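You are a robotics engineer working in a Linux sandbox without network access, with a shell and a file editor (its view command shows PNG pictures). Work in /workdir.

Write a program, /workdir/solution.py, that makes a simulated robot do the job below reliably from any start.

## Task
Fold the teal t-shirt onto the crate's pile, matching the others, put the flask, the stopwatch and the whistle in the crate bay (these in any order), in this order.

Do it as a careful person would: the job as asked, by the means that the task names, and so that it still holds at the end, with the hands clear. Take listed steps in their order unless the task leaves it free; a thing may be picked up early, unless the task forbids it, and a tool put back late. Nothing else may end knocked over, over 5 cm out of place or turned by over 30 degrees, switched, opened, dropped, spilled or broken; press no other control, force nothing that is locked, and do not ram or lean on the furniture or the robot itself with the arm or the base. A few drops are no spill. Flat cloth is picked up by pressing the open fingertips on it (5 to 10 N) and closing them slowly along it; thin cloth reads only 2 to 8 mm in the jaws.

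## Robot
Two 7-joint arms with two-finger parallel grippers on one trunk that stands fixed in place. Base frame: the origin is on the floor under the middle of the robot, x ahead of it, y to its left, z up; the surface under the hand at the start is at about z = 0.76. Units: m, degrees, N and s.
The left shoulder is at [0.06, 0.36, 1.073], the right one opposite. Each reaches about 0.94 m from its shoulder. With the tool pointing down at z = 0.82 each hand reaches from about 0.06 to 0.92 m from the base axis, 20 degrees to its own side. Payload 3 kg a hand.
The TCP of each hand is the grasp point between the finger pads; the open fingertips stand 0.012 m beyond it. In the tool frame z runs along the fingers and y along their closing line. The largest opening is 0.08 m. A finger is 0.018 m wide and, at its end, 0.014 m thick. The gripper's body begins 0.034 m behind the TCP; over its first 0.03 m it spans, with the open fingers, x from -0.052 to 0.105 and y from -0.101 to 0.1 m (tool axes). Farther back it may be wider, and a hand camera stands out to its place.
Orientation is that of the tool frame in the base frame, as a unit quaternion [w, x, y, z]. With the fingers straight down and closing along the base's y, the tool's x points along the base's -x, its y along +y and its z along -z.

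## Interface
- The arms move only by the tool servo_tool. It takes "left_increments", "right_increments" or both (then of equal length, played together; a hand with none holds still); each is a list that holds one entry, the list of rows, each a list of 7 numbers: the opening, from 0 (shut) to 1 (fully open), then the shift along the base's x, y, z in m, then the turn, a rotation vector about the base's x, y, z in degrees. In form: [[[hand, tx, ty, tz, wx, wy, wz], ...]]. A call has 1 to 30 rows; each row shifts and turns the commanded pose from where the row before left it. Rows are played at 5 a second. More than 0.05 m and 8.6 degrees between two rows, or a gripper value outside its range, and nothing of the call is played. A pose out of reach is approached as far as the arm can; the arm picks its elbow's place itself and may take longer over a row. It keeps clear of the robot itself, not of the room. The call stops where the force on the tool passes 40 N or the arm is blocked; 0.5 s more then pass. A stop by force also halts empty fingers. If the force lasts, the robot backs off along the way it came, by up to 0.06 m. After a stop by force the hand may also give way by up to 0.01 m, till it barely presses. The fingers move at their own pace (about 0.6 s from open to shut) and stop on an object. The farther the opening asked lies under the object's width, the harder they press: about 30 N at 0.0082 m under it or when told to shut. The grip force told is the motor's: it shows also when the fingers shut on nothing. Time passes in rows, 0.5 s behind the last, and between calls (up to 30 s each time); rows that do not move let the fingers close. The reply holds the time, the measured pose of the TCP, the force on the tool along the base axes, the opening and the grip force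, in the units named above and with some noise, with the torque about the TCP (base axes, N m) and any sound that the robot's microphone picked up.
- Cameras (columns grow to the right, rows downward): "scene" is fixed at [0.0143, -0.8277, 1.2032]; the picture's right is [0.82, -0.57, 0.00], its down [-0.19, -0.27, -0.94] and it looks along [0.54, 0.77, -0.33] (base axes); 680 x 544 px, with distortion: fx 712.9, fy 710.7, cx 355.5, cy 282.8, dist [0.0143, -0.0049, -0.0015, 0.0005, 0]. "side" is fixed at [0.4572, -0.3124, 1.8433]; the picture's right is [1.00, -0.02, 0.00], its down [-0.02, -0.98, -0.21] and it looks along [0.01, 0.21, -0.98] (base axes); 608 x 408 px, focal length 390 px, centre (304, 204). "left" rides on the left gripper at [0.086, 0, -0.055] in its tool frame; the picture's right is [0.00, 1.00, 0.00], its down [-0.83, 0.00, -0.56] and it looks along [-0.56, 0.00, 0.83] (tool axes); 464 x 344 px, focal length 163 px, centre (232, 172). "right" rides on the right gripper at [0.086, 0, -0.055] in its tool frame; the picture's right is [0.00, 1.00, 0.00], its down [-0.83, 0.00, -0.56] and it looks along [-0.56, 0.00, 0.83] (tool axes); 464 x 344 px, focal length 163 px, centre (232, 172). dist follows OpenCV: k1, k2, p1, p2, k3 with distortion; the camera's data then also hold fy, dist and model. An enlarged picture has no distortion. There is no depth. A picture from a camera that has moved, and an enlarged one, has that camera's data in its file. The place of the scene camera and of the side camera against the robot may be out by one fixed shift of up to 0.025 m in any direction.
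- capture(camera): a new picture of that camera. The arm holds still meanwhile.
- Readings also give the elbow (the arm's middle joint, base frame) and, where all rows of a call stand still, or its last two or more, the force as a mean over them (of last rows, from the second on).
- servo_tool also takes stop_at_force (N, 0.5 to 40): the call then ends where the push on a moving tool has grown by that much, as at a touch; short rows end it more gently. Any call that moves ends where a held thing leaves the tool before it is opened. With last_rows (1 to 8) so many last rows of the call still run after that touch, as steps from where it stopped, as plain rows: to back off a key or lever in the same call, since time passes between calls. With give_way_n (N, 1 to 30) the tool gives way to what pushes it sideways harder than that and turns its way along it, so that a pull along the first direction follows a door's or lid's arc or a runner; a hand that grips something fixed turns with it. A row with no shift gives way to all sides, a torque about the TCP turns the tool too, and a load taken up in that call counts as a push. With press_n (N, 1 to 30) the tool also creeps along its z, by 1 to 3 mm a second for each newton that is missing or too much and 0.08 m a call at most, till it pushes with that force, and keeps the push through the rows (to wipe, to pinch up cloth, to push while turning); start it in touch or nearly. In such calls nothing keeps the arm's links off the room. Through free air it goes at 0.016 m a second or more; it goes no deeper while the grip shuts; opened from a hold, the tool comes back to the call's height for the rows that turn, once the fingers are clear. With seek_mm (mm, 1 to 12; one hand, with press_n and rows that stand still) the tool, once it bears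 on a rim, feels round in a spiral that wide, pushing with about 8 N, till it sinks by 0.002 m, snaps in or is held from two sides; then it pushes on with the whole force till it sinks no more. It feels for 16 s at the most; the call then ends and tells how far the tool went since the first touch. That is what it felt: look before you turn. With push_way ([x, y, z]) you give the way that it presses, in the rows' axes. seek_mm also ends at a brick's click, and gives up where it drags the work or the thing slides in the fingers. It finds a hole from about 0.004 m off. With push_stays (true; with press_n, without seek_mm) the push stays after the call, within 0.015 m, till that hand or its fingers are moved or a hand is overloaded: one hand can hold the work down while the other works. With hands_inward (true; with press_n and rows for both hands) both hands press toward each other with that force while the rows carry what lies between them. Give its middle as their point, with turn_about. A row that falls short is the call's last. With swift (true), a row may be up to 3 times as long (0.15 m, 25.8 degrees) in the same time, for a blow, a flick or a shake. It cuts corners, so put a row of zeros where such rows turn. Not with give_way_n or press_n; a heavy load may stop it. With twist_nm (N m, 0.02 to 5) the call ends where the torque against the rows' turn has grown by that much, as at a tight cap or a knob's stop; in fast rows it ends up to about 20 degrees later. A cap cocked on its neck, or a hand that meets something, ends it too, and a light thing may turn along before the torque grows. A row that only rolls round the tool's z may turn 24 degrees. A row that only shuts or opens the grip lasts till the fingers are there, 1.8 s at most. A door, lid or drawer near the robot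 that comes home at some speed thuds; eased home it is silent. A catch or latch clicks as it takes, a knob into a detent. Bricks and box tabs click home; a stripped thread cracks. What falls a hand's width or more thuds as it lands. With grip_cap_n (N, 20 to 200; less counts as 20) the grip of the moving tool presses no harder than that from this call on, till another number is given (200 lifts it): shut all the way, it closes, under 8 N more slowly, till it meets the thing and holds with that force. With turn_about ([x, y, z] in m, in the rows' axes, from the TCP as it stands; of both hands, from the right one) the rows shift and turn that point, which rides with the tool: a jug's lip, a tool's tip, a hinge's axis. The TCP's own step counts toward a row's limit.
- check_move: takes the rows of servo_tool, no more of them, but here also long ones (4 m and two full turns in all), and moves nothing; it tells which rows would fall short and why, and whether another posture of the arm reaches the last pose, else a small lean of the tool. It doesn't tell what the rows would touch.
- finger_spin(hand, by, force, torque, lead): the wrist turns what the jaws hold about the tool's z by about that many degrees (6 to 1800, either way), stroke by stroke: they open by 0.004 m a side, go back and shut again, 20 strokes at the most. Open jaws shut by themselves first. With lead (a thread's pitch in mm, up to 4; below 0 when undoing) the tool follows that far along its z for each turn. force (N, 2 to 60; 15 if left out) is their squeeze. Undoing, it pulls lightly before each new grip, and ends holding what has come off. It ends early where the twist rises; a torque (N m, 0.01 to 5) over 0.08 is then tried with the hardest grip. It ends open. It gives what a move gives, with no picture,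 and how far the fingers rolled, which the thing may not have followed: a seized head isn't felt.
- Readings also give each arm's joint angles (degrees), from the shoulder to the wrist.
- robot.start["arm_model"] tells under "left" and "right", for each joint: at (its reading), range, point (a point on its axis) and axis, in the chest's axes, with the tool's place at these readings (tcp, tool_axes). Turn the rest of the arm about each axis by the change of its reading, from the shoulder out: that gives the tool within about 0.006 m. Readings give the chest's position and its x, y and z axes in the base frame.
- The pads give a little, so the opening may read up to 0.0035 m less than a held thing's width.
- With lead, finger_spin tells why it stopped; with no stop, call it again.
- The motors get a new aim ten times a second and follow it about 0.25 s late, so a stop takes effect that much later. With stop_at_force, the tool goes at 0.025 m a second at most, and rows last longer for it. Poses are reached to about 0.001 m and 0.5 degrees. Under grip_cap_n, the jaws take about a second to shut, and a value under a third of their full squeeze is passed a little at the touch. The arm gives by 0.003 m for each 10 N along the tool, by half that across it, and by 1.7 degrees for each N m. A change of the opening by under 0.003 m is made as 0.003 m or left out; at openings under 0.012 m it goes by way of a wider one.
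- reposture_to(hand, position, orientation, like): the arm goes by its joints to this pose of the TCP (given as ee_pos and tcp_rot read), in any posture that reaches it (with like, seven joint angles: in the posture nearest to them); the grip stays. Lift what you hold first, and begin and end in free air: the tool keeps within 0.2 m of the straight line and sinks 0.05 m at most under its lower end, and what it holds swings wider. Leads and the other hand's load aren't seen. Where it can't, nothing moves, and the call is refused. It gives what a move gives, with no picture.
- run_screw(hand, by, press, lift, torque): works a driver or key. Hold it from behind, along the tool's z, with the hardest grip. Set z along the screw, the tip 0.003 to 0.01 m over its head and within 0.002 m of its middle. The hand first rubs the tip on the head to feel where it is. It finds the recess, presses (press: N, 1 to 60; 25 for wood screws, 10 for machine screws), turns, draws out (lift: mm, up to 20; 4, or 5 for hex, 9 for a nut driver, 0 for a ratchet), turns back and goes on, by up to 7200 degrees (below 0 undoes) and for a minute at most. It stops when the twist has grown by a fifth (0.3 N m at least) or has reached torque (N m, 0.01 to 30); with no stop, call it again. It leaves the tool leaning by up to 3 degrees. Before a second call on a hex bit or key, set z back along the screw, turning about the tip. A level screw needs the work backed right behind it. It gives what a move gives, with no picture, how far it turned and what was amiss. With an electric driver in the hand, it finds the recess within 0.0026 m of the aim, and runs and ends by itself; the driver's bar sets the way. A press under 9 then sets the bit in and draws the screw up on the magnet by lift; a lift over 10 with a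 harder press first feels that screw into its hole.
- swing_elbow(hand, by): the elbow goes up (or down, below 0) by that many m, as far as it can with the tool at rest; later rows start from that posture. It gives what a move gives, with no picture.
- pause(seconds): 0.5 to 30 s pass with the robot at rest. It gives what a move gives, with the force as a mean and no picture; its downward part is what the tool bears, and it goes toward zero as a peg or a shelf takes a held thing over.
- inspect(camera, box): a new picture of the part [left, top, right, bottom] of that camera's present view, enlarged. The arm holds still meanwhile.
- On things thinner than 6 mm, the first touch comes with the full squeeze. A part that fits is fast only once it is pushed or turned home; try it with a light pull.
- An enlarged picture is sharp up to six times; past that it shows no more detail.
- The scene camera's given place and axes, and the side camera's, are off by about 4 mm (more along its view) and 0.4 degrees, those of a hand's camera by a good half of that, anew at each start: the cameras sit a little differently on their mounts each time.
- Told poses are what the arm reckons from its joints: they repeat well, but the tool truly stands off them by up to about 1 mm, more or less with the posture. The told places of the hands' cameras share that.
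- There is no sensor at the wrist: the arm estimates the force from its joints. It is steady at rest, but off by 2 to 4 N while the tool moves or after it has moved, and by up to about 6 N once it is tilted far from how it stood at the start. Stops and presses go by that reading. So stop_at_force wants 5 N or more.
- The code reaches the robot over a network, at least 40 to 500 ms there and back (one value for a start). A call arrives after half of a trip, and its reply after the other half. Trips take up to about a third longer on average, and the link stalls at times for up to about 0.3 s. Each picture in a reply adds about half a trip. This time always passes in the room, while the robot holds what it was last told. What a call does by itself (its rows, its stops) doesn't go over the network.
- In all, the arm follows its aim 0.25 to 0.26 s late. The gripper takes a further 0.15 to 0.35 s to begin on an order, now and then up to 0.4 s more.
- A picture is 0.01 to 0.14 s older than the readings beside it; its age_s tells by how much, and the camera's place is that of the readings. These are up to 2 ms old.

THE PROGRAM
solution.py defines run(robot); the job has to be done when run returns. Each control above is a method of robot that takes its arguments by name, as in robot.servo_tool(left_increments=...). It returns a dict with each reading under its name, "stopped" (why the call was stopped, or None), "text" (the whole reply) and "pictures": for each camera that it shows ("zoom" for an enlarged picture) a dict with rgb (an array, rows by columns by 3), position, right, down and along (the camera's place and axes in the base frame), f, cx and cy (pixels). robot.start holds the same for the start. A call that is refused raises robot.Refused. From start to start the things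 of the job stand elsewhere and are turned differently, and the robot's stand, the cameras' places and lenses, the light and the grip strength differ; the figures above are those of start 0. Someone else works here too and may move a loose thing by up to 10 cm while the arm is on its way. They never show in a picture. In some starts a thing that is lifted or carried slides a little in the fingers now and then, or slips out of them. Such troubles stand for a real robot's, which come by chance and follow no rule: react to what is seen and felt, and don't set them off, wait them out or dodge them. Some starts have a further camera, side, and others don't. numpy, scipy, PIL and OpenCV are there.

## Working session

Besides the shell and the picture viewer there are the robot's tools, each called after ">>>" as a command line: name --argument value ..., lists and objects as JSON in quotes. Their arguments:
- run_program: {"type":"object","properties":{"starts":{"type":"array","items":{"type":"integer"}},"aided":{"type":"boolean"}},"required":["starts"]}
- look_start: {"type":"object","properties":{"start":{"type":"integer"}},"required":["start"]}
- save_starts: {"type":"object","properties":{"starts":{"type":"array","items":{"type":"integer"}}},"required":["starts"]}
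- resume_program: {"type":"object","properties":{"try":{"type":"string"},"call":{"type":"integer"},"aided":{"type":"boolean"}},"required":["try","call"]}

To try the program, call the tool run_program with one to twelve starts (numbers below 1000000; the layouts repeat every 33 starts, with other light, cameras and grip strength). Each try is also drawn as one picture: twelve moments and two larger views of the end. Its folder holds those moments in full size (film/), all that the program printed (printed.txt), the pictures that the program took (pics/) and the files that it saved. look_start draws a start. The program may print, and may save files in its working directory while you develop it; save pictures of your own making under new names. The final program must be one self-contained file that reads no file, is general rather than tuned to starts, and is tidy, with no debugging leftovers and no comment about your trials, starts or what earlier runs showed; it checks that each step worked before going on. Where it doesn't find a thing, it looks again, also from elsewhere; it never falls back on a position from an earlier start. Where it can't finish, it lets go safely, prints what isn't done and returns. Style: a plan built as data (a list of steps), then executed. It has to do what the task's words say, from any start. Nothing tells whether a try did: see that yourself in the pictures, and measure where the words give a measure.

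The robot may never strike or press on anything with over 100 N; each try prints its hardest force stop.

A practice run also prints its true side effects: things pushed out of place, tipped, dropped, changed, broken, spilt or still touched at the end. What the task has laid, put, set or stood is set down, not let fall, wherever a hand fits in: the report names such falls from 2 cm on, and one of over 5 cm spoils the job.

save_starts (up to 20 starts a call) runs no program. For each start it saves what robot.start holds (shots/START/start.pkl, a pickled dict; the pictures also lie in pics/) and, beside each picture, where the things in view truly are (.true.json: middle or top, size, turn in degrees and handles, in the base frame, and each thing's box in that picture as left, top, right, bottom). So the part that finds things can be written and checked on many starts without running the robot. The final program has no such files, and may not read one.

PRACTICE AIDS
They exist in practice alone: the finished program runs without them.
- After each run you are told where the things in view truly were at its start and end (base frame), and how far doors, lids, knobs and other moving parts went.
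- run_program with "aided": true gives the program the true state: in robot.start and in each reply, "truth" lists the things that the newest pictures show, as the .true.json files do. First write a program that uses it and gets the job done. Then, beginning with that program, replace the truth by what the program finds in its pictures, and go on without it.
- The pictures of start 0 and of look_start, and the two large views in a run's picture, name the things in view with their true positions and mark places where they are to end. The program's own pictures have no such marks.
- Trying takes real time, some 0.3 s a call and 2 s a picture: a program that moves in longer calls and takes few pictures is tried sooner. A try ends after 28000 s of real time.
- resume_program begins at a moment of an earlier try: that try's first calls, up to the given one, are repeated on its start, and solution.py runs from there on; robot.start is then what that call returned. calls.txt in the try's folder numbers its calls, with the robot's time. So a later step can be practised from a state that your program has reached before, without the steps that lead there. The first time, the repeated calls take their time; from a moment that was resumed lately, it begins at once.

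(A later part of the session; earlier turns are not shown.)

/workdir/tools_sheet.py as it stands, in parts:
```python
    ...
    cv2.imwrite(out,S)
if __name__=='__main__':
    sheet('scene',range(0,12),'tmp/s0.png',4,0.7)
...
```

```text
      {'centre': [0.576, 0.059, 0.79], 'corners': [[0.567, -0.046, 0.773], [0.69, 0.024, 0.766], [0.576, 0.16, 0.769], [0.482, 0.154, 0.775]], 'top_z': 0.848, 'own_corners': [[0.498, 0.079, 0.762], [0.565, 0.03, 0.765], [0.565, -0.026, 0.761], [0.52, 0.148, 0.761]], 'lies_open': 0.18, 'neck': [0.676, 0.035, 0.769]}
[move] real 27.3 sim 25.7 stop=None l p[0.451 0.33  1.3  ] w0.0795 f[-0.6, 2.4, -0.7] r p[ 0.45 -0.33  1.3 ] w0.0799 f[-1.5, -0.4, 0.1] []
      {'centre': [0.576, 0.059, 0.79], 'corners': [[0.567, -0.046, 0.773], [0.69, 0.024, 0.766], [0.576, 0.16, 0.769], [0.482, 0.154, 0.775]], 'top_z': 0.848, 'own_corners': [[0.498, 0.079, 0.762], [0.565, 0.03, 0.765], [0.565, -0.026, 0.761], [0.52, 0.148, 0.761]], 'lies_open': 0.18, 'neck': [0.676, 0.035, 0.769]}
end wall 1798340944.7253997

start 25: the program ran to its end; ended at 22 s after 18 calls; force stops 0; side effects: none; picture: runs/004_start25/film.png
truly, at the start (base frame, m): teal t-shirt middle [0.198, -0.753, 0.79], its own corners (two of the hem, then the upper outer ends) [[0.154, -0.686, 0.762], [0.17, -0.767, 0.765], [0.131, -0.808, 0.761], [0.217, -0.65, 0.761]], the middle of its top edge [0.254, -0.838, 0.769], 18% lying open; flask middle [0.709, -0.148, 0.836], turned -139.0 degrees; crate bay top [0.74, -0.301, 0.768], turned -135.0 degrees; stopwatch middle [0.65, -0.217, 0.778], turned -131.0 degrees; whistle middle [0.588, -0.281, 0.778], turned -119.0 degrees; gear board middle [0.647, -0.218, 0.764], turned -131.0 degrees
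truly, at the end (base frame, m): teal t-shirt middle [0.198, -0.753, 0.79], its own corners (two of the hem, then the upper outer ends) [[0.154, -0.686, 0.762], [0.17, -0.767, 0.765], [0.131, -0.808, 0.761], [0.217, -0.65, 0.761]], the middle of its top edge [0.254, -0.838, 0.769], 18% lying open; flask middle [0.709, -0.148, 0.836], turned -139.0 degrees; crate bay top [0.74, -0.301, 0.768], turned -135.0 degrees; stopwatch middle [0.65, -0.217, 0.778], turned -131.0 degrees; whistle middle [0.588, -0.281, 0.778], turned -119.0 degrees
67, 0.765], [0.131, -0.808, 0.761], [0.217, -0.65, 0.761]], 'lies_open': 0.18, 'neck': [0.254, -0.838, 0.769]}
[move] real 19.0 sim 17.3 stop=None l p[0.451 0.33  1.3  ] w0.0795 f[1.7, 0.1, 1.2] r p[ 0.45  -0.329  1.299] w0.0800 f[-0.5, -2.2, 0.3] []
      {'centre': [0.198, -0.753, 0.79], 'corners': [[0.119, -0.824, 0.773], [0.257, -0.856, 0.766], [0.266, -0.679, 0.769], [0.193, -0.62, 0.775]], 'top_z': 0.848, 'own_corners': [[0.154, -0.686, 0.762], [0.17, -0.767, 0.765], [0.131, -0.808, 0.761], [0.217, -0.65, 0.761]], 'lies_open': 0.18, 'neck': [0.254, -0.838, 0.769]}
[move] real 22.4 sim 19.6 stop=None l p[0.451 0.33  1.3  ] w0.0795 f[0.6, -0.5, 1.9] r p[ 0.421 -0.691  1.121] w0.0800 f[-0.3, -0.5, 1.5] []
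      {'centre': [0.198, -0.753, 0.79], 'corners': [[0.119, -0.824, 0.773], [0.257, -0.856, 0.766], [0.266, -0.679, 0.769], [0.193, -0.62, 0.775]], 'top_z': 0.848, 'own_corners': [[0.154, -0.686, 0.762], [0.17, -0.767, 0.765], [0.131, -0.808, 0.761], [0.217, -0.65, 0.761]], 'lies_open': 0.18, 'neck': [0.254, -0.838, 0.769]}
[capture right] real 23.2 sim None stop=None l p[0.451 0.33  1.3  ] w0.0795 f[0.6, -0.5, 1.9] r p[ 0.421 -0.691  1.121] w0.0800 f[-0.3, -0.5, 1.5] ['right']
      {'centre': [0.198, -0.753, 0.79], 'corners': [[0.119, -0.824, 0.773], [0.257, -0.856, 0.766], [0.266, -0.679, 0.769], [0.193, -0.62, 0.775]], 'top_z': 0.848, 'own_corners': [[0.154, -0.686, 0.762], [0.17, -0.767, 0.765], [0.131, -0.808, 0.761], [0.217, -0.65, 0.761]], 'lies_open': 0.18, 'neck': [0.254, -0.838, 0.769]}
[inspect right] real 23.8 sim None stop=None l p[0.451 0.33  1.3  ] w0.0795 f[0.6, -0.5, 1.9] r p[ 0.421 -0.691  1.121] w0.0800 f[-0.3, -0.5, 1.5] ['zoom']
      {'centre': [0.198, -0.753, 0.79], 'corners': [[0.119, -0.824, 0.773], [0.257, -0.856, 0.766], [0.266, -0.679, 0.769], [0.193, -0.62, 0.775]], 'top_z': 0.848, 'own_corners': [[0.154, -0.686, 0.762], [0.17, -0.767, 0.765], [0.131, -0.808, 0.761], [0.217, -0.65, 0.761]], 'lies_open': 0.18, 'neck': [0.254, -0.838, 0.769]}
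[move] real 26.2 sim 22.2 stop=None l p[0.45 0.33 1.3 ] w0.0795 f[0.8, -1.1, 1.5] r p[ 0.45  -0.329  1.299] w0.0800 f[-0.6, -1.8, 0.3] []
      {'centre': [0.198, -0.753, 0.79], 'corners': [[0.119, -0.824, 0.773], [0.257, -0.856, 0.766], [0.266, -0.679, 0.769], [0.193, -0.62, 0.775]], 'top_z': 0.848, 'own_corners': [[0.154, -0.686, 0.762], [0.17, -0.767, 0.765], [0.131, -0.808, 0.761], [0.217, -0.65, 0.761]], 'lies_open': 0.18, 'neck': [0.254, -0.838, 0.769]}
end wall 1798340943.836392

start 27: the program ran to its end; ended at 26 s after 18 calls; force stops 0; side effects: none; picture: runs/004_start27/film.png
truly, at the start (base frame, m): teal t-shirt middle [0.315, -0.65, 0.79], its own corners (two of the hem, then the upper outer ends) [[0.237, -0.631, 0.762], [0.304, -0.679, 0.765], [0.304, -0.736, 0.761], [0.259, -0.562, 0.761]], the middle of its top edge [0.415, -0.674, 0.769], 18% lying open; flask middle [0.261, 0.092, 0.836], turned -99.0 degrees; crate bay top [0.386, 0.01, 0.768], turned -90.0 degrees; stopwatch middle [0.261, 0.002, 0.778], turned -91.0 degrees; whistle middle [0.256, -0.087, 0.778], turned -79.0 degrees; folded teal t-shirt middle [0.582, 0.014, 0.799], turned -89.0 degrees; squad crate middle [0.53, 0.01, 0.787], turned -90.0 degrees; folded teal t-shirt middle [0.58, 0.011, 0.778], turned -91.0 degrees; gear board middle [0.26, -0.001, 0.764], turned -91.0 degrees; kitchen scale tare button middle [0.494, -0.865, 0.779], slid to -0.0 (shut 0.0, open 0.002); kitchen scale middle [0.58, -0.81, 0.769], turned -90.0 degrees
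truly, at the end (base frame, m): teal t-shirt middle [0.315, -0.65, 0.79], its own corners (two of the hem, then the upper outer ends) [[0.237, -0.631, 0.762], [0.304, -0.679, 0.765], [0.304, -0.736, 0.761], [0.259, -0.562, 0.761]], the middle of its top edge [0.415, -0.674, 0.769], 18% lying open; flask middle [0.261, 0.092, 0.836], turned -99.0 degrees; crate bay top [0.386, 0.01, 0.768], turned -90.0 degrees; stopwatch middle [0.261, 0.002, 0.778], turned -91.0 degrees; whistle middle [0.256, -0.087, 0.778], turned -79.0 degrees; table box right latch middle [0.379, 0.412, 0.879], turned to 148.0 degrees (shut 0.0, open 150.0)
truly, parts that move: kitchen scale tare button slides from 0 (shut) to 2 (open) mm: -0 at the start, -0 to -0 on the way, -0 at the end; table box right latch turns from 0 (shut) to 150 (open) degrees: 148 at the start, 148 to 148 on the way, 148 at the end
5], [0.304, -0.736, 0.761], [0.259, -0.562, 0.761]], 'lies_open': 0.18, 'neck': [0.415, -0.674, 0.769]}
[move] real 28.0 sim 21.6 stop=None l p[0.449 0.331 1.301] w0.0800 f[-0.8, -1.8, 1.3] r p[ 0.45 -0.33  1.3 ] w0.0800 f[0.4, 0.7, -0.1] []
      {'centre': [0.315, -0.65, 0.79], 'corners': [[0.306, -0.756, 0.773], [0.429, -0.685, 0.766], [0.314, -0.55, 0.769], [0.221, -0.556, 0.775]], 'top_z': 0.848, 'own_corners': [[0.237, -0.631, 0.762], [0.304, -0.679, 0.765], [0.304, -0.736, 0.761], [0.259, -0.562, 0.761]], 'lies_open': 0.18, 'neck': [0.415, -0.674, 0.769]}
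[move] real 29.6 sim 23.4 stop=None l p[0.449 0.331 1.301] w0.0800 f[-1.9, -1.5, 1.5] r p[ 0.436 -0.49   1.12 ] w0.0800 f[0.1, 0.1, -1.5] []
      {'centre': [0.315, -0.65, 0.79], 'corners': [[0.306, -0.756, 0.773], [0.429, -0.685, 0.766], [0.314, -0.55, 0.769], [0.221, -0.556, 0.775]], 'top_z': 0.848, 'own_corners': [[0.237, -0.631, 0.762], [0.304, -0.679, 0.765], [0.304, -0.736, 0.761], [0.259, -0.562, 0.761]], 'lies_open': 0.18, 'neck': [0.415, -0.674, 0.769]}
[capture right] real 31.3 sim None stop=None l p[0.449 0.331 1.301] w0.0800 f[-1.9, -1.5, 1.5] r p[ 0.436 -0.49   1.12 ] w0.0800 f[0.1, 0.1, -1.5] ['right']
      {'centre': [0.315, -0.65, 0.79], 'corners': [[0.306, -0.756, 0.773], [0.429, -0.685, 0.766], [0.314, -0.55, 0.769], [0.221, -0.556, 0.775]], 'top_z': 0.848, 'own_corners': [[0.237, -0.631, 0.762], [0.304, -0.679, 0.765], [0.304, -0.736, 0.761], [0.259, -0.562, 0.761]], 'lies_open': 0.18, 'neck': [0.415, -0.674, 0.769]}
[inspect right] real 32.3 sim None stop=None l p[0.449 0.331 1.301] w0.0800 f[-1.9, -1.5, 1.5] r p[ 0.436 -0.49   1.12 ] w0.0800 f[0.1, 0.1, -1.5] ['zoom']
      {'centre': [0.315, -0.65, 0.79], 'corners': [[0.306, -0.756, 0.773], [0.429, -0.685, 0.766], [0.314, -0.55, 0.769], [0.221, -0.556, 0.775]], 'top_z': 0.848, 'own_corners': [[0.237, -0.631, 0.762], [0.304, -0.679, 0.765], [0.304, -0.736, 0.761], [0.259, -0.562, 0.761]], 'lies_open': 0.18, 'neck': [0.415, -0.674, 0.769]}
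[move] real 34.0 sim 26.0 stop=None l p[0.449 0.33  1.301] w0.0800 f[-1.1, -1.6, 2.3] r p[ 0.449 -0.33   1.3  ] w0.0800 f[2.1, -1.5, 0.4] []
      {'centre': [0.315, -0.65, 0.79], 'corners': [[0.306, -0.756, 0.773], [0.429, -0.685, 0.766], [0.314, -0.55, 0.769], [0.221, -0.556, 0.775]], 'top_z': 0.848, 'own_corners': [[0.237, -0.631, 0.762], [0.304, -0.679, 0.765], [0.304, -0.736, 0.761], [0.259, -0.562, 0.761]], 'lies_open': 0.18, 'neck': [0.415, -0.674, 0.769]}
end wall 1798340993.8267124

start 28: the program ran to its end; ended at 25 s after 18 calls; force stops 0; side effects: none; picture: runs/004_start28/film.png
truly, at the start (base frame, m): teal t-shirt middle [0.363, -0.738, 0.79], its own corners (two of the hem, then the upper outer ends) [[0.287, -0.714, 0.762], [0.351, -0.766, 0.765], [0.347, -0.823, 0.761], [0.312, -0.646, 0.761]], the middle of its top edge [0.461, -0.768, 0.769], 18% lying open; flask middle [0.3, -0.109, 0.836], turned -93.0 degrees; crate bay top [0.436, -0.14, 0.768], turned -90.0 degrees; stopwatch middle [0.308, -0.199, 0.778], turned -85.0 degrees; whistle middle [0.312, -0.288, 0.778], turned -73.0 degrees; squad crate middle [0.58, -0.14, 0.787], turned -90.0 degrees; folded teal t-shirt middle [0.632, -0.136, 0.799], turned -89.0 degrees; folded teal t-shirt middle [0.63, -0.139, 0.778], turned -91.0 degrees; gear board middle [0.307, -0.202, 0.764], turned -85.0 degrees; table box right latch middle [0.461, 0.272, 0.879], turned to 148.0 degrees (shut 0.0, open 150.0)
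truly, at the end (base frame, m): teal t-shirt middle [0.363, -0.738, 0.79], its own corners (two of the hem, then the upper outer ends) [[0.287, -0.714, 0.762], [0.351, -0.766, 0.765], [0.347, -0.823, 0.761], [0.312, -0.646, 0.761]], the middle of its top edge [0.461, -0.768, 0.769], 18% lying open; flask middle [0.3, -0.109, 0.836], turned -93.0 degrees; crate bay top [0.436, -0.14, 0.768], turned -90.0 degrees; stopwatch middle [0.308, -0.199, 0.778], turned -85.0 degrees; whistle middle [0.312, -0.288, 0.778], turned -73.0 degrees; table box right latch middle [0.461, 0.272, 0.879], turned to 148.0 degrees (shut 0.0, open 150.0)
truly, parts that move: table box right latch turns from 0 (shut) to 150 (open) degrees: 148 at the start, 148 to 148 on the way, 148 at the end
347, -0.823, 0.761], [0.312, -0.646, 0.761]], 'lies_open': 0.18, 'neck': [0.461, -0.768, 0.769]}
[move] real 25.0 sim 20.2 stop=None l p[0.45  0.329 1.3  ] w0.0798 f[-0.1, -0.1, -0.4] r p[ 0.449 -0.33   1.301] w0.0801 f[-1.9, 0.5, -1.1] []
      {'centre': [0.363, -0.738, 0.79], 'corners': [[0.348, -0.843, 0.773], [0.475, -0.78, 0.766], [0.368, -0.638, 0.769], [0.275, -0.638, 0.775]], 'top_z': 0.848, 'own_corners': [[0.287, -0.714, 0.762], [0.351, -0.766, 0.765], [0.347, -0.823, 0.761], [0.312, -0.646, 0.761]], 'lies_open': 0.18, 'neck': [0.461, -0.768, 0.769]}
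[move] real 27.2 sim 22.3 stop=None l p[0.45  0.329 1.3  ] w0.0798 f[0.0, 0.3, -0.7] r p[ 0.485 -0.641  1.12 ] w0.0801 f[-2.0, 1.0, 1.2] []
      {'centre': [0.363, -0.738, 0.79], 'corners': [[0.348, -0.843, 0.773], [0.475, -0.78, 0.766], [0.368, -0.638, 0.769], [0.275, -0.638, 0.775]], 'top_z': 0.848, 'own_corners': [[0.287, -0.714, 0.762], [0.351, -0.766, 0.765], [0.347, -0.823, 0.761], [0.312, -0.646, 0.761]], 'lies_open': 0.18, 'neck': [0.461, -0.768, 0.769]}
[capture right] real 28.8 sim None stop=None l p[0.45  0.329 1.3  ] w0.0798 f[0.0, 0.3, -0.7] r p[ 0.485 -0.641  1.12 ] w0.0801 f[-2.0, 1.0, 1.2] ['right']
      {'centre': [0.363, -0.738, 0.79], 'corners': [[0.348, -0.843, 0.773], [0.475, -0.78, 0.766], [0.368, -0.638, 0.769], [0.275, -0.638, 0.775]], 'top_z': 0.848, 'own_corners': [[0.287, -0.714, 0.762], [0.351, -0.766, 0.765], [0.347, -0.823, 0.761], [0.312, -0.646, 0.761]], 'lies_open': 0.18, 'neck': [0.461, -0.768, 0.769]}
[inspect right] real 29.5 sim None stop=None l p[0.45  0.329 1.3  ] w0.0798 f[0.0, 0.3, -0.7] r p[ 0.485 -0.641  1.12 ] w0.0801 f[-2.0, 1.0, 1.2] ['zoom']
      {'centre': [0.363, -0.738, 0.79], 'corners': [[0.348, -0.843, 0.773], [0.475, -0.78, 0.766], [0.368, -0.638, 0.769], [0.275, -0.638, 0.775]], 'top_z': 0.848, 'own_corners': [[0.287, -0.714, 0.762], [0.351, -0.766, 0.765], [0.347, -0.823, 0.761], [0.312, -0.646, 0.761]], 'lies_open': 0.18, 'neck': [0.461, -0.768, 0.769]}
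[move] real 31.8 sim 24.7 stop=None l p[0.45  0.329 1.3  ] w0.0798 f[0.1, -0.7, -1.4] r p[ 0.45  -0.329  1.301] w0.0801 f[0.6, -1.4, -1.1] []
      {'centre': [0.363, -0.738, 0.79], 'corners': [[0.348, -0.843, 0.773], [0.475, -0.78, 0.766], [0.368, -0.638, 0.769], [0.275, -0.638, 0.775]], 'top_z': 0.848, 'own_corners': [[0.287, -0.714, 0.762], [0.351, -0.766, 0.765], [0.347, -0.823, 0.761], [0.312, -0.646, 0.761]], 'lies_open': 0.18, 'neck': [0.461, -0.768, 0.769]}
end wall 1798340991.430776

start 1: the program ran to its end; ended at 24 s after 18 calls; force stops 0; side effects: none; picture: runs/004_start1/film.png
truly, at the start (base frame, m): teal t-shirt middle [0.706, -0.35, 0.79], its own corners (two of the hem, then the upper outer ends) [[0.628, -0.329, 0.762], [0.694, -0.379, 0.765], [0.693, -0.435, 0.761], [0.651, -0.26, 0.761]], the middle of its top edge [0.805, -0.375, 0.769], 18% lying open; flask middle [0.623, 0.324, 0.836], turned -101.0 degrees; crate bay top [0.736, 0.26, 0.768], turned -90.0 degrees; stopwatch middle [0.62, 0.234, 0.778], turned -93.0 degrees; whistle middle [0.611, 0.145, 0.778], turned -81.0 degrees; gear board middle [0.618, 0.231, 0.764], turned -93.0 degrees; table box right latch middle [0.79, 0.671, 0.879], turned to 148.0 degrees (shut 0.0, open 150.0); squad crate middle [0.88, 0.26, 0.787], turned -90.0 degrees
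truly, at the end (base frame, m): teal t-shirt middle [0.706, -0.35, 0.79], its own corners (two of the hem, then the upper outer ends) [[0.628, -0.329, 0.762], [0.694, -0.379, 0.765], [0.693, -0.435, 0.761], [0.651, -0.26, 0.761]], the middle of its top edge [0.805, -0.375, 0.769], 18% lying open; flask middle [0.623, 0.324, 0.836], turned -101.0 degrees; crate bay top [0.736, 0.26, 0.768], turned -90.0 degrees; stopwatch middle [0.62, 0.234, 0.778], turned -93.0 degrees; whistle middle [0.611, 0.145, 0.778], turned -81.0 degrees
truly, parts that move: table box right latch turns from 0 (shut) to 150 (open) degrees: 148 at the start, 148 to 148 on the way, 148 at the end
5], [0.693, -0.435, 0.761], [0.651, -0.26, 0.761]], 'lies_open': 0.18, 'neck': [0.805, -0.375, 0.769]}
[move] real 19.1 sim 17.1 stop=None l p[0.451 0.33  1.299] w0.0795 f[0.0, 0.5, 0.2] r p[ 0.451 -0.33   1.3  ] w0.0800 f[1.0, 0.6, 0.4] []
      {'centre': [0.706, -0.35, 0.79], 'corners': [[0.695, -0.455, 0.773], [0.819, -0.387, 0.766], [0.707, -0.249, 0.769], [0.613, -0.254, 0.775]], 'top_z': 0.848, 'own_corners': [[0.628, -0.329, 0.762], [0.694, -0.379, 0.765], [0.693, -0.435, 0.761], [0.651, -0.26, 0.761]], 'lies_open': 0.18, 'neck': [0.805, -0.375, 0.769]}
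[move] real 23.2 sim 19.9 stop=None l p[0.451 0.33  1.3  ] w0.0795 f[-0.4, 0.0, -0.7] r p[ 0.742 -0.251  1.143] w0.0800 f[0.8, -0.3, 0.7] []
      {'centre': [0.706, -0.35, 0.79], 'corners': [[0.695, -0.455, 0.773], [0.819, -0.387, 0.766], [0.707, -0.249, 0.769], [0.613, -0.254, 0.775]], 'top_z': 0.848, 'own_corners': [[0.628, -0.329, 0.762], [0.694, -0.379, 0.765], [0.693, -0.435, 0.761], [0.651, -0.26, 0.761]], 'lies_open': 0.18, 'neck': [0.805, -0.375, 0.769]}
[capture right] real 24.0 sim None stop=None l p[0.451 0.33  1.3  ] w0.0795 f[-0.4, 0.0, -0.7] r p[ 0.742 -0.251  1.143] w0.0800 f[0.8, -0.3, 0.7] ['right']
      {'centre': [0.706, -0.35, 0.79], 'corners': [[0.695, -0.455, 0.773], [0.819, -0.387, 0.766], [0.707, -0.249, 0.769], [0.613, -0.254, 0.775]], 'top_z': 0.848, 'own_corners': [[0.628, -0.329, 0.762], [0.694, -0.379, 0.765], [0.693, -0.435, 0.761], [0.651, -0.26, 0.761]], 'lies_open': 0.18, 'neck': [0.805, -0.375, 0.769]}
[inspect right] real 24.6 sim None stop=None l p[0.451 0.33  1.3  ] w0.0795 f[-0.4, 0.0, -0.7] r p[ 0.742 -0.251  1.143] w0.0800 f[0.8, -0.3, 0.7] ['zoom']
      {'centre': [0.706, -0.35, 0.79], 'corners': [[0.695, -0.455, 0.773], [0.819, -0.387, 0.766], [0.707, -0.249, 0.769], [0.613, -0.254, 0.775]], 'top_z': 0.848, 'own_corners': [[0.628, -0.329, 0.762], [0.694, -0.379, 0.765], [0.693, -0.435, 0.761], [0.651, -0.26, 0.761]], 'lies_open': 0.18, 'neck': [0.805, -0.375, 0.769]}
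[move] real 27.8 sim 23.5 stop=None l p[0.451 0.33  1.3  ] w0.0795 f[-1.7, -1.1, -0.7] r p[ 0.453 -0.33   1.299] w0.0800 f[0.1, -0.2, -0.7] []
      {'centre': [0.706, -0.35, 0.79], 'corners': [[0.695, -0.455, 0.773], [0.819, -0.387, 0.766], [0.707, -0.249, 0.769], [0.613, -0.254, 0.775]], 'top_z': 0.848, 'own_corners': [[0.628, -0.329, 0.762], [0.694, -0.379, 0.765], [0.693, -0.435, 0.761], [0.651, -0.26, 0.761]], 'lies_open': 0.18, 'neck': [0.805, -0.375, 0.769]}
end wall 1798340945.450368

start 6: the program ran to its end; ended at 24 s after 18 calls; force stops 0; side effects: none; picture: runs/004_start6/film.png
truly, at the start (base frame, m): teal t-shirt middle [0.566, -0.286, 0.79], its own corners (two of the hem, then the upper outer ends) [[0.487, -0.274, 0.762], [0.558, -0.316, 0.765], [0.563, -0.373, 0.761], [0.502, -0.203, 0.761]], the middle of its top edge [0.667, -0.301, 0.769], 18% lying open; flask middle [0.467, 0.251, 0.836], turned 83.0 degrees; crate bay top [0.586, 0.31, 0.768], turned -90.0 degrees; stopwatch middle [0.464, 0.341, 0.778], turned 91.0 degrees; whistle middle [0.466, 0.43, 0.778], turned 103.0 degrees; gear board middle [0.465, 0.344, 0.764], turned 91.0 degrees; table box right latch middle [0.577, 0.712, 0.879], turned to 148.0 degrees (shut 0.0, open 150.0); squad crate middle [0.73, 0.31, 0.787], turned -90.0 degrees
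truly, at the end (base frame, m): teal t-shirt middle [0.566, -0.286, 0.79], its own corners (two of the hem, then the upper outer ends) [[0.487, -0.274, 0.762], [0.558, -0.316, 0.765], [0.563, -0.373, 0.761], [0.502, -0.203, 0.761]], the middle of its top edge [0.667, -0.301, 0.769], 18% lying open; flask middle [0.467, 0.251, 0.836], turned 83.0 degrees; crate bay top [0.586, 0.31, 0.768], turned -90.0 degrees; stopwatch middle [0.464, 0.341, 0.778], turned 91.0 degrees; whistle middle [0.466, 0.43, 0.778], turned 103.0 degrees
truly, parts that move: table box right latch turns from 0 (shut) to 150 (open) degrees: 148 at the start, 148 to 148 on the way, 148 at the end
65], [0.563, -0.373, 0.761], [0.502, -0.203, 0.761]], 'lies_open': 0.18, 'neck': [0.667, -0.301, 0.769]}
[move] real 23.8 sim 18.8 stop=None l p[0.45  0.329 1.3  ] w0.0801 f[-0.4, 1.1, -2.0] r p[ 0.45 -0.33  1.3 ] w0.0801 f[1.9, 1.3, -1.3] []
      {'centre': [0.566, -0.286, 0.79], 'corners': [[0.566, -0.393, 0.773], [0.682, -0.311, 0.766], [0.556, -0.186, 0.769], [0.464, -0.201, 0.775]], 'top_z': 0.848, 'own_corners': [[0.487, -0.274, 0.762], [0.558, -0.316, 0.765], [0.563, -0.373, 0.761], [0.502, -0.203, 0.761]], 'lies_open': 0.18, 'neck': [0.667, -0.301, 0.769]}
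[move] real 25.7 sim 20.7 stop=None l p[0.45 0.33 1.3 ] w0.0801 f[-0.9, -0.5, -2.1] r p[ 0.635 -0.19   1.119] w0.0801 f[1.0, 1.3, 0.7] []
      {'centre': [0.566, -0.286, 0.79], 'corners': [[0.566, -0.393, 0.773], [0.682, -0.311, 0.766], [0.556, -0.186, 0.769], [0.464, -0.201, 0.775]], 'top_z': 0.848, 'own_corners': [[0.487, -0.274, 0.762], [0.558, -0.316, 0.765], [0.563, -0.373, 0.761], [0.502, -0.203, 0.761]], 'lies_open': 0.18, 'neck': [0.667, -0.301, 0.769]}
[capture right] real 26.8 sim None stop=None l p[0.45 0.33 1.3 ] w0.0801 f[-0.9, -0.5, -2.1] r p[ 0.635 -0.19   1.119] w0.0801 f[1.0, 1.3, 0.7] ['right']
      {'centre': [0.566, -0.286, 0.79], 'corners': [[0.566, -0.393, 0.773], [0.682, -0.311, 0.766], [0.556, -0.186, 0.769], [0.464, -0.201, 0.775]], 'top_z': 0.848, 'own_corners': [[0.487, -0.274, 0.762], [0.558, -0.316, 0.765], [0.563, -0.373, 0.761], [0.502, -0.203, 0.761]], 'lies_open': 0.18, 'neck': [0.667, -0.301, 0.769]}
[inspect right] real 27.7 sim None stop=None l p[0.45 0.33 1.3 ] w0.0801 f[-0.9, -0.5, -2.1] r p[ 0.635 -0.19   1.119] w0.0801 f[1.0, 1.3, 0.7] ['zoom']
      {'centre': [0.566, -0.286, 0.79], 'corners': [[0.566, -0.393, 0.773], [0.682, -0.311, 0.766], [0.556, -0.186, 0.769], [0.464, -0.201, 0.775]], 'top_z': 0.848, 'own_corners': [[0.487, -0.274, 0.762], [0.558, -0.316, 0.765], [0.563, -0.373, 0.761], [0.502, -0.203, 0.761]], 'lies_open': 0.18, 'neck': [0.667, -0.301, 0.769]}
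[move] real 29.6 sim 23.4 stop=None l p[0.451 0.33  1.299] w0.0801 f[0.3, 0.5, -1.2] r p[ 0.451 -0.33   1.301] w0.0801 f[2.3, 0.9, -0.8] []
      {'centre': [0.566, -0.286, 0.79], 'corners': [[0.566, -0.393, 0.773], [0.682, -0.311, 0.766], [0.556, -0.186, 0.769], [0.464, -0.201, 0.775]], 'top_z': 0.848, 'own_corners': [[0.487, -0.274, 0.762], [0.558, -0.316, 0.765], [0.563, -0.373, 0.761], [0.502, -0.203, 0.761]], 'lies_open': 0.18, 'neck': [0.667, -0.301, 0.769]}
end wall 1798340989.211571

start 14: the program ran to its end; ended at 22 s after 18 calls; force stops 0; side effects: none; picture: runs/004_start14/film.png
truly, at the start (base frame, m): teal t-shirt middle [0.316, -0.574, 0.79], its own corners (two of the hem, then the upper outer ends) [[0.237, -0.561, 0.762], [0.308, -0.604, 0.765], [0.312, -0.66, 0.761], [0.253, -0.49, 0.761]], the middle of its top edge [0.417, -0.589, 0.769], 18% lying open; flask middle [0.275, 0.193, 0.836], turned -98.0 degrees; crate bay top [0.387, 0.108, 0.768], turned -89.0 degrees; stopwatch middle [0.276, 0.103, 0.778], turned -90.0 degrees; whistle middle [0.273, 0.013, 0.778], turned -78.0 degrees; folded teal t-shirt middle [0.583, 0.116, 0.799], turned -88.0 degrees; squad crate middle [0.531, 0.11, 0.787], turned -89.0 degrees; folded teal t-shirt middle [0.58, 0.113, 0.778], turned -90.0 degrees; gear board middle [0.275, 0.1, 0.764], turned -90.0 degrees
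truly, at the end (base frame, m): teal t-shirt middle [0.316, -0.574, 0.79], its own corners (two of the hem, then the upper outer ends) [[0.237, -0.561, 0.762], [0.308, -0.604, 0.765], [0.312, -0.66, 0.761], [0.253, -0.49, 0.761]], the middle of its top edge [0.417, -0.589, 0.769], 18% lying open; flask middle [0.275, 0.193, 0.836], turned -98.0 degrees; crate bay top [0.387, 0.108, 0.768], turned -89.0 degrees; stopwatch middle [0.276, 0.103, 0.778], turned -90.0 degrees; whistle middle [0.273, 0.013, 0.778], turned -78.0 degrees
4, 0.765], [0.312, -0.66, 0.761], [0.253, -0.49, 0.761]], 'lies_open': 0.18, 'neck': [0.417, -0.589, 0.769]}
[move] real 23.4 sim 19.1 stop=None l p[0.45 0.33 1.3 ] w0.0796 f[-1.1, -1.1, 0.3] r p[ 0.45 -0.33  1.3 ] w0.0801 f[0.3, 1.4, -1.8] []
      {'centre': [0.316, -0.574, 0.79], 'corners': [[0.316, -0.68, 0.773], [0.432, -0.599, 0.766], [0.307, -0.474, 0.769], [0.214, -0.488, 0.775]], 'top_z': 0.848, 'own_corners': [[0.237, -0.561, 0.762], [0.308, -0.604, 0.765], [0.312, -0.66, 0.761], [0.253, -0.49, 0.761]], 'lies_open': 0.18, 'neck': [0.417, -0.589, 0.769]}
[move] real 24.8 sim 20.5 stop=None l p[0.45  0.33  1.299] w0.0796 f[-0.8, -0.1, 0.7] r p[ 0.446 -0.391  1.12 ] w0.0801 f[-0.9, 2.6, -0.2] []
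      {'centre': [0.316, -0.574, 0.79], 'corners': [[0.316, -0.68, 0.773], [0.432, -0.599, 0.766], [0.307, -0.474, 0.769], [0.214, -0.488, 0.775]], 'top_z': 0.848, 'own_corners': [[0.237, -0.561, 0.762], [0.308, -0.604, 0.765], [0.312, -0.66, 0.761], [0.253, -0.49, 0.761]], 'lies_open': 0.18, 'neck': [0.417, -0.589, 0.769]}
[capture right] real 25.6 sim None stop=None l p[0.45  0.33  1.299] w0.0796 f[-0.8, -0.1, 0.7] r p[ 0.446 -0.391  1.12 ] w0.0801 f[-0.9, 2.6, -0.2] ['right']
      {'centre': [0.316, -0.574, 0.79], 'corners': [[0.316, -0.68, 0.773], [0.432, -0.599, 0.766], [0.307, -0.474, 0.769], [0.214, -0.488, 0.775]], 'top_z': 0.848, 'own_corners': [[0.237, -0.561, 0.762], [0.308, -0.604, 0.765], [0.312, -0.66, 0.761], [0.253, -0.49, 0.761]], 'lies_open': 0.18, 'neck': [0.417, -0.589, 0.769]}
[inspect right] real 26.3 sim None stop=None l p[0.45  0.33  1.299] w0.0796 f[-0.8, -0.1, 0.7] r p[ 0.446 -0.391  1.12 ] w0.0801 f[-0.9, 2.6, -0.2] ['zoom']
      {'centre': [0.316, -0.574, 0.79], 'corners': [[0.316, -0.68, 0.773], [0.432, -0.599, 0.766], [0.307, -0.474, 0.769], [0.214, -0.488, 0.775]], 'top_z': 0.848, 'own_corners': [[0.237, -0.561, 0.762], [0.308, -0.604, 0.765], [0.312, -0.66, 0.761], [0.253, -0.49, 0.761]], 'lies_open': 0.18, 'neck': [0.417, -0.589, 0.769]}
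[move] real 27.8 sim 22.4 stop=None l p[0.45  0.33  1.299] w0.0796 f[-0.7, -0.5, 1.0] r p[ 0.45  -0.33   1.301] w0.0801 f[0.7, -0.4, -3.7] []
      {'centre': [0.316, -0.574, 0.79], 'corners': [[0.316, -0.68, 0.773], [0.432, -0.599, 0.766], [0.307, -0.474, 0.769], [0.214, -0.488, 0.775]], 'top_z': 0.848, 'own_corners': [[0.237, -0.561, 0.762], [0.308, -0.604, 0.765], [0.312, -0.66, 0.761], [0.253, -0.49, 0.761]], 'lies_open': 0.18, 'neck': [0.417, -0.589, 0.769]}
end wall 1798340985.102682
```

```bash
cd /workdir; grep -H wall runs/*/printed.txt
```

```text
runs/004_start1/printed.txt:start 1 wall 1798340917.6799858 /workdir/runs/004_start1 2
runs/004_start1/printed.txt:end wall 1798340945.450368
runs/004_start12/printed.txt:start 12 wall 1798340917.3755198 /workdir/runs/004_start12 2
runs/004_start12/printed.txt:end wall 1798340944.7253997
runs/004_start14/printed.txt:start 14 wall 1798340957.2898192 /workdir/runs/004_start14 2
runs/004_start14/printed.txt:end wall 1798340985.102682
runs/004_start2/printed.txt:start 2 wall 1798340917.1702833 /workdir/runs/004_start2 2
runs/004_start2/printed.txt:end wall 1798340952.790483
runs/004_start25/printed.txt:start 25 wall 1798340917.6734326 /workdir/runs/004_start25 2
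runs/004_start25/printed.txt:end wall 1798340943.836392
runs/004_start27/printed.txt:start 27 wall 1798340959.7839084 /workdir/runs/004_start27 2
runs/004_start27/printed.txt:end wall 1798340993.8267124
runs/004_start28/printed.txt:start 28 wall 1798340959.6483893 /workdir/runs/004_start28 2
runs/004_start28/printed.txt:end wall 1798340991.430776
runs/004_start3/printed.txt:start 3 wall 1798340917.7197134 /workdir/runs/004_start3 2
runs/004_start3/printed.txt:end wall 1798340945.31682
runs/004_start5/printed.txt:start 5 wall 1798340916.1076427 /workdir/runs/004_start5 2
runs/004_start5/printed.txt:end wall 1798340941.7179294
runs/004_start6/printed.txt:start 6 wall 1798340959.6414702 /workdir/runs/004_start6 2
runs/004_start6/printed.txt:end wall 1798340989.211571
runs/004_start8/printed.txt:start 8 wall 1798340960.085008 /workdir/runs/004_start8 2
runs/004_start8/printed.txt:end wall 1798341321.8361187
runs/004_start9/printed.txt:start 9 wall 1798340957.451234 /workdir/runs/004_start9 2
```

```bash
cd /workdir; cat > dev/mont.py <<'E'
import sys,cv2,numpy as np,os
def mont(files,out,cols=3,w=620):
    ims=[]
    for f in files:
        im=cv2.imread(f) if isinstance(f,str) else f
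        im=cv2.resize(im,(w,int(im.shape[0]*w/im.shape[1])),interpolation=cv2.INTER_AREA if im.shape[1]>w else cv2.INTER_CUBIC)
        if isinstance(f,str): cv2.putText(im,'/'.join(f.split('/')[-3::2])[:-4],(3,14),0,0.45,(0,255,255),1)
        ims.append(im)
    rows=[]
    for i in range(0,len(ims),cols):
        r=ims[i:i+cols];h=max(x.shape[0] for x in r)
        R=np.zeros((h,w*cols,3),np.uint8)
        for k,x in enumerate(r): R[:x.shape[0],k*w:(k+1)*w]=x
        rows.append(R)
    cv2.imwrite(out,np.vstack(rows))
if __name__=='__main__':
    mont(sys.argv[4:],sys.argv[1],int(sys.argv[2]),int(sys.argv[3]))
E
python3 dev/mont.py tmp/a.png 4 460 $(ls runs/004_start8/pics/*.png | grep -v /000_) $(ls runs/004_start9/pics/*.png | grep -v /000_); grep '^\[' runs/004_start8/printed.txt | sed 's/f\[[^]]*\]//g' | cut -c1-130; grep timing runs/004_start5/printed.txt | cut -c1-90;  grep timing runs/004_start2/printed.txt | cut -c1-90
```

```text
[move] real 3.8 sim 3.2 stop=None l p[ 0.427 -0.105  0.98 ] w0.0481  r p[ 0.496 -0.445  0.9  ] w0.0481  []
[capture right] real 4.7 sim None stop=None l p[ 0.427 -0.105  0.98 ] w0.0481  r p[ 0.496 -0.445  0.9  ] w0.0481  ['right']
[down] real 13.3 sim 4.8 stop=None l p[ 0.427 -0.104  0.98 ] w0.0481  r p[ 0.497 -0.444  0.785] w0.0481  []
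[pinch] real 50.8 sim 8.4 stop=None l p[ 0.428 -0.105  0.98 ] w0.0481  r p[ 0.497 -0.444  0.775] w0.0046  []
[move] real 67.8 sim 9.6 stop=None l p[ 0.428 -0.105  0.98 ] w0.0481  r p[ 0.495 -0.525  0.858] w0.0046  []
[cap] real 70.1 sim None stop=None l p[ 0.428 -0.105  0.98 ] w0.0481  r p[ 0.495 -0.525  0.858] w0.0046  ['left']
[move] real 87.9 sim 11.2 stop=None l p[ 0.448 -0.262  0.88 ] w0.0481  r p[ 0.495 -0.525  0.858] w0.0046  []
[down] real 105.5 sim 12.7 stop=None l p[ 0.447 -0.264  0.786] w0.0481  r p[ 0.495 -0.525  0.858] w0.0046  []
[pinch] real 139.4 sim 16.5 stop=None l p[ 0.448 -0.264  0.776] w0.0041  r p[ 0.495 -0.525  0.858] w0.0046  []
[move] real 180.4 sim 19.7 stop=None l p[0.499 0.    1.096] w0.0041  r p[ 0.5  -0.35  1.1 ] w0.0046  []
[move] real 202.6 sim 21.6 stop=None l p[0.5   0.051 1.35 ] w0.0041  r p[ 0.5  -0.4   1.35] w0.0046  []
[capture side] real 206.2 sim None stop=None l p[0.5   0.051 1.35 ] w0.0041  r p[ 0.5  -0.4   1.35] w0.0046  ['side']
[capture scene] real 210.8 sim None stop=None l p[0.5   0.051 1.35 ] w0.0041  r p[ 0.5  -0.4   1.35] w0.0046  ['scene']
[shake] real 234.3 sim 24.0 stop=None l p[0.5   0.051 1.427] w0.0041  r p[ 0.5   -0.4    1.429] w0.0046  []
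[capture side] real 236.9 sim None stop=None l p[0.5   0.051 1.427] w0.0041  r p[ 0.5   -0.4    1.429] w0.0046  ['side']
[capture left] real 239.9 sim None stop=None l p[0.5   0.051 1.427] w0.0041  r p[ 0.5   -0.4    1.429] w0.0046  ['left']
[move] real 271.1 sim 26.9 stop=None l p[0.331 0.05  1.149] w0.0041  r p[ 0.33  -0.4    1.151] w0.0046  []
[move] real 287.9 sim 28.9 stop=None l p[0.399 0.049 0.9  ] w0.0041  r p[ 0.399 -0.4    0.899] w0.0046  []
[capture scene] real 291.3 sim None stop=None l p[0.399 0.049 0.9  ] w0.0041  r p[ 0.399 -0.4    0.899] w0.0046  ['scene']
[move] real 321.3 sim 31.9 stop=None l p[0.719 0.051 0.85 ] w0.0041  r p[ 0.72  -0.4    0.851] w0.0046  []
[move] real 349.6 sim 34.5 stop=None l p[0.719 0.051 0.85 ] w0.0795  r p[ 0.72 -0.4   0.85] w0.0800  []
[move] real 353.5 sim 37.5 stop=None l p[0.5   0.3   1.149] w0.0795  r p[ 0.601 -0.2    1.149] w0.0800  []
[capture right] real 354.4 sim None stop=None l p[0.5   0.3   1.149] w0.0795  r p[ 0.601 -0.2    1.149] w0.0800  ['right']
[capture side] real 355.3 sim None stop=None l p[0.5   0.3   1.149] w0.0795  r p[ 0.601 -0.2    1.149] w0.0800  ['side']
[pause] real 358.1 sim 41.5 stop=None l p[0.5  0.3  1.15] w0.0795  r p[ 0.6  -0.2   1.15] w0.0800  []
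[pause] real 361.8 sim 45.2 stop=None l p[0.5  0.3  1.15] w0.0795  r p[ 0.6  -0.2   1.15] w0.0800  []
[timing0] real 1.2 sim 1.4 stop=None l p[0.467 0.463 1.074] w0.0000 f[0.0, -0.1, -0.1] r p
[timing1] real 2.7 sim 3.2 stop=None l p[0.467 0.463 1.074] w0.0800 f[0.0, -0.1, 0.0] r p[
[timing2] real 3.6 sim 4.3 stop=None l p[0.467 0.464 1.075] w0.0400 f[0.6, -0.3, -0.3] r p
[timing3] real 4.5 sim 5.9 stop=None l p[0.467 0.464 1.075] w0.0400 f[0.6, -0.2, -0.3] r p
[timing4] real 7.2 sim 8.1 stop=None l p[0.467 0.464 1.075] w0.0000 f[0.6, -0.3, -0.3] r p
[timing5] real 8.4 sim 9.6 stop=None l p[0.466 0.463 1.125] w0.0800 f[1.6, 0.5, -1.1] r p[
[timing6] real 9.5 sim 11.2 stop=None l p[0.466 0.463 1.074] w0.0800 f[2.4, 0.3, 2.7] r p[
[timing0] real 1.6 sim 1.7 stop=None l p[0.069 0.78  1.043] w0.0000 f[-0.7, 0.1, -0.3] r p
[timing1] real 2.9 sim 3.3 stop=None l p[0.069 0.78  1.043] w0.0799 f[-0.7, 0.2, -0.2] r p
[timing2] real 4.4 sim 5.0 stop=None l p[0.069 0.78  1.044] w0.0400 f[-1.0, 0.1, -0.3] r p
[timing3] real 6.5 sim 6.8 stop=None l p[0.069 0.78  1.044] w0.0400 f[-0.9, 0.2, -0.2] r p
[timing4] real 8.0 sim 8.9 stop=None l p[0.069 0.78  1.044] w0.0000 f[-0.9, 0.1, -0.2] r p
[timing5] real 9.2 sim 10.8 stop=None l p[0.069 0.78  1.094] w0.0799 f[-0.7, 0.5, 0.1] r p
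[timing6] real 11.5 sim 12.5 stop=None l p[0.069 0.78  1.044] w0.0799 f[-0.8, -0.6, 0.2] r
```

View /workdir/tmp/a.png

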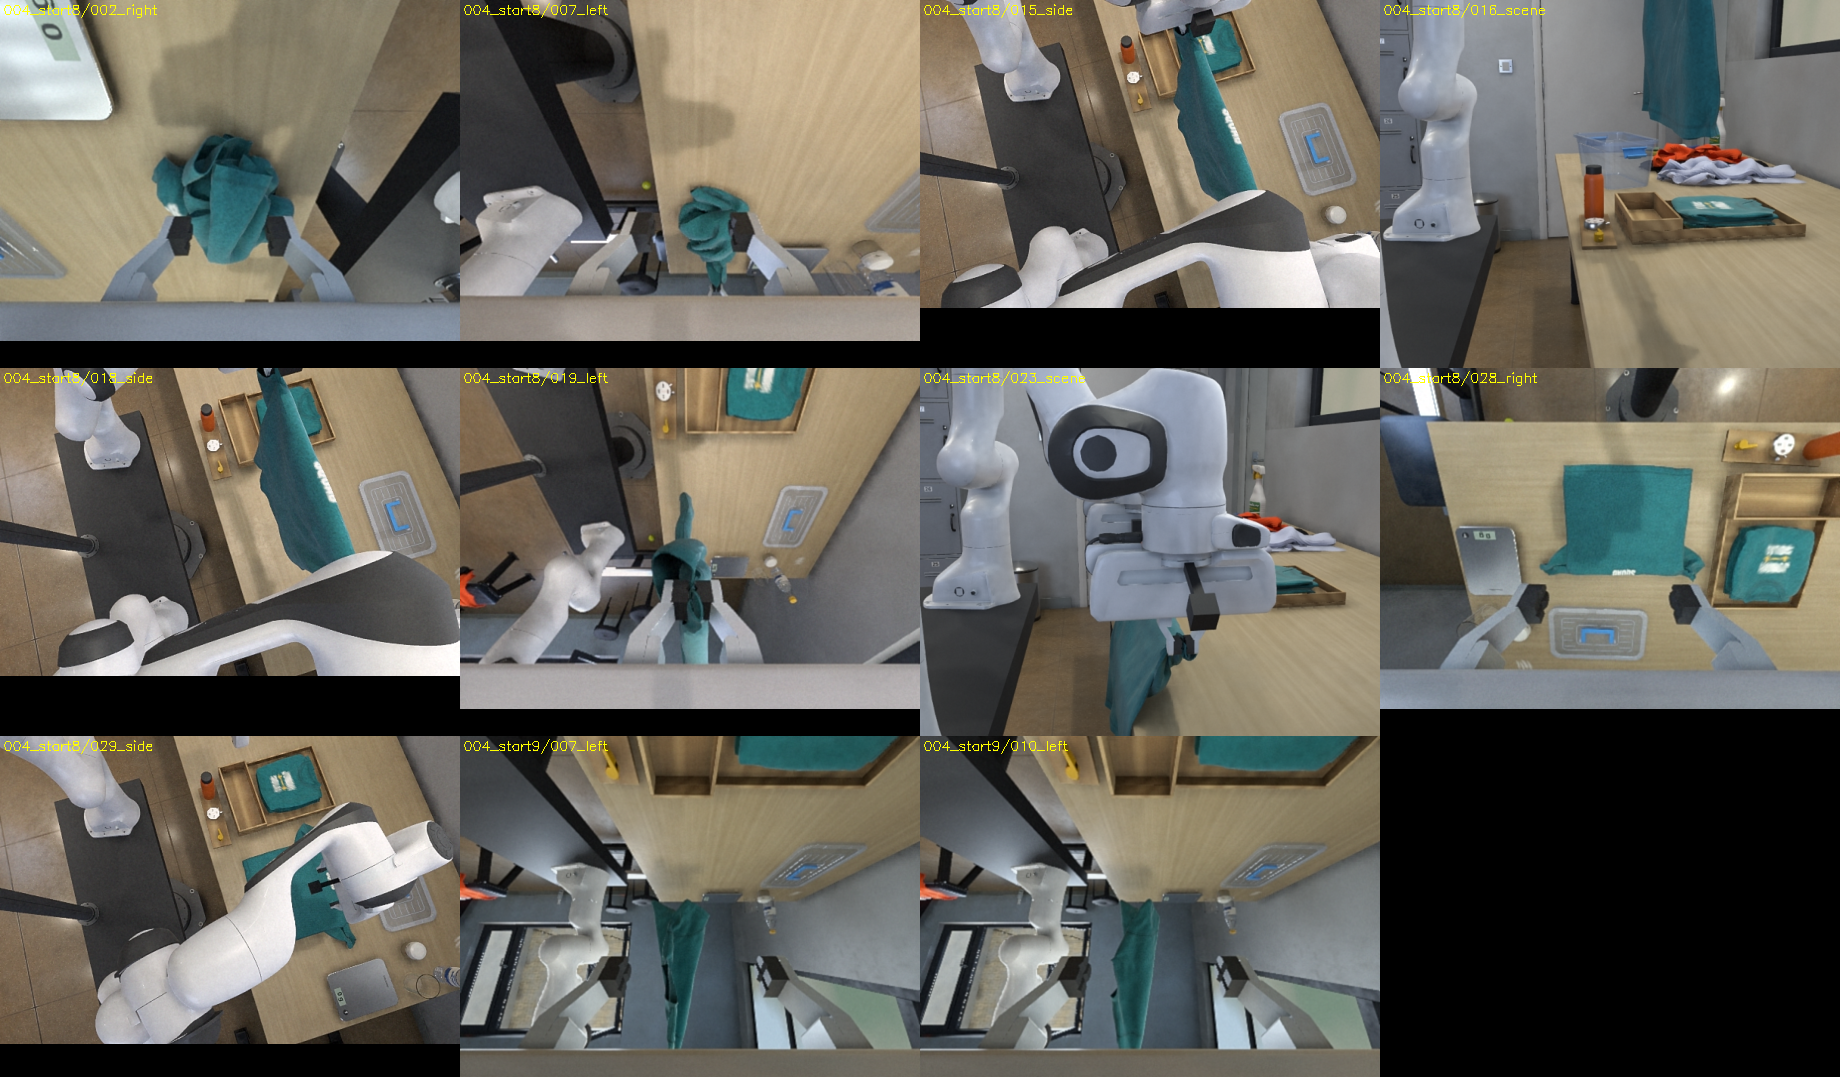

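```bash
cd /workdir; cat > dev/vis.py <<'E'
import numpy as np,cv2,json,pickle
def loadpic(f):
    if f.endswith('.pkl'): return pickle.load(open(f,'rb'))['pic']
    d=json.load(open(f[:-4]+'.json')); d={k:(np.array(v) if isinstance(v,list) else v) for k,v in d.items()}
    d['rgb']=cv2.imread(f)[:,:,::-1].copy(); return d
def proj(pic,P):
    d=np.asarray(P,float)-pic['position']; z=d@pic['along']; z=np.where(z>1e-3,z,np.nan)
    x=(d@pic['right'])/z; y=(d@pic['down'])/z
    if 'dist' in pic:
        k1,k2,p1,p2,k3=pic['dist']; r2=x*x+y*y; g=1+k1*r2+k2*r2**2+k3*r2**3
        x,y=x*g+2*p1*x*y+p2*(r2+2*x*x), y*g+p1*(r2+2*y*y)+2*p2*x*y
    return np.stack([pic['cx']+pic['f']*x,pic['cy']+pic.get('fy',pic['f'])*y],-1)
def ortho(pic,c,half=0.35,res=0.001,z=0.764,yaw=0,grid=0.1):
    n=int(2*half/res); a=(np.arange(n)-n/2)*res
    X,Y=np.meshgrid(-a,-a,indexing='ij'); cs,sn=np.cos(np.radians(yaw)),np.sin(np.radians(yaw))
    P=np.stack([c[0]+cs*X-sn*Y,c[1]+sn*X+cs*Y,np.full_like(X,z)],-1)
    u=np.nan_to_num(proj(pic,P),nan=-1e4).astype(np.float32)-0.5
    im=cv2.remap(np.ascontiguousarray(pic['rgb'][:,:,::-1]),u[...,0],u[...,1],cv2.INTER_CUBIC)
    if grid:
        for g in np.arange(-1,1.01,grid):
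            for h in np.arange(-1,1.01,grid):
                cv2.drawMarker(im,(int(n/2+g/res),int(n/2+h/res)),(0,0,255),cv2.MARKER_CROSS,5)
    return im
E
python3 - <<'E'
import sys; sys.path.insert(0,'dev')
from vis import *; from mont import mont
p=loadpic('runs/004_start8/pics/028_right.png')
a=ortho(p,[0.6,-0.15],0.35)
b=cv2.imread('runs/004_start8/pics/018_side.png')[0:300,200:500]
c=cv2.imread('runs/004_start9/pics/010_left.png')[130:344,130:344]
mont([a,b,c],'tmp/a.png',3,640)
E
grep -A1 "shake\|capture side" runs/004_start8/printed.txt | grep own | sed 's/.*top_z/top_z/' | head -3; ls runs/004_start8/film
```

```text
top_z': 1.366, 'own_corners': [[0.49, 0.02, 1.055], [0.519, -0.291, 1.043], [0.499, -0.389, 1.349], [0.485, 0.07, 1.319]], 'lies_open': 0.13, 'neck': [0.504, -0.172, 1.189]}
top_z': 1.443, 'own_corners': [[0.483, 0.02, 1.132], [0.514, -0.299, 1.12], [0.5, -0.389, 1.428], [0.485, 0.07, 1.395]], 'lies_open': 0.13, 'neck': [0.502, -0.173, 1.266]}
top_z': 1.443, 'own_corners': [[0.484, 0.019, 1.132], [0.515, -0.298, 1.12], [0.5, -0.389, 1.429], [0.485, 0.07, 1.395]], 'lies_open': 0.13, 'neck': [0.502, -0.173, 1.267]}
00_0s.png
01_8s.png
02_16s.png
03_16s.png
04_22s.png
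05_22s.png
06_29s.png
07_29s.png
08_34s.png
09_34s.png
10_42s.png
11_45s.png
```

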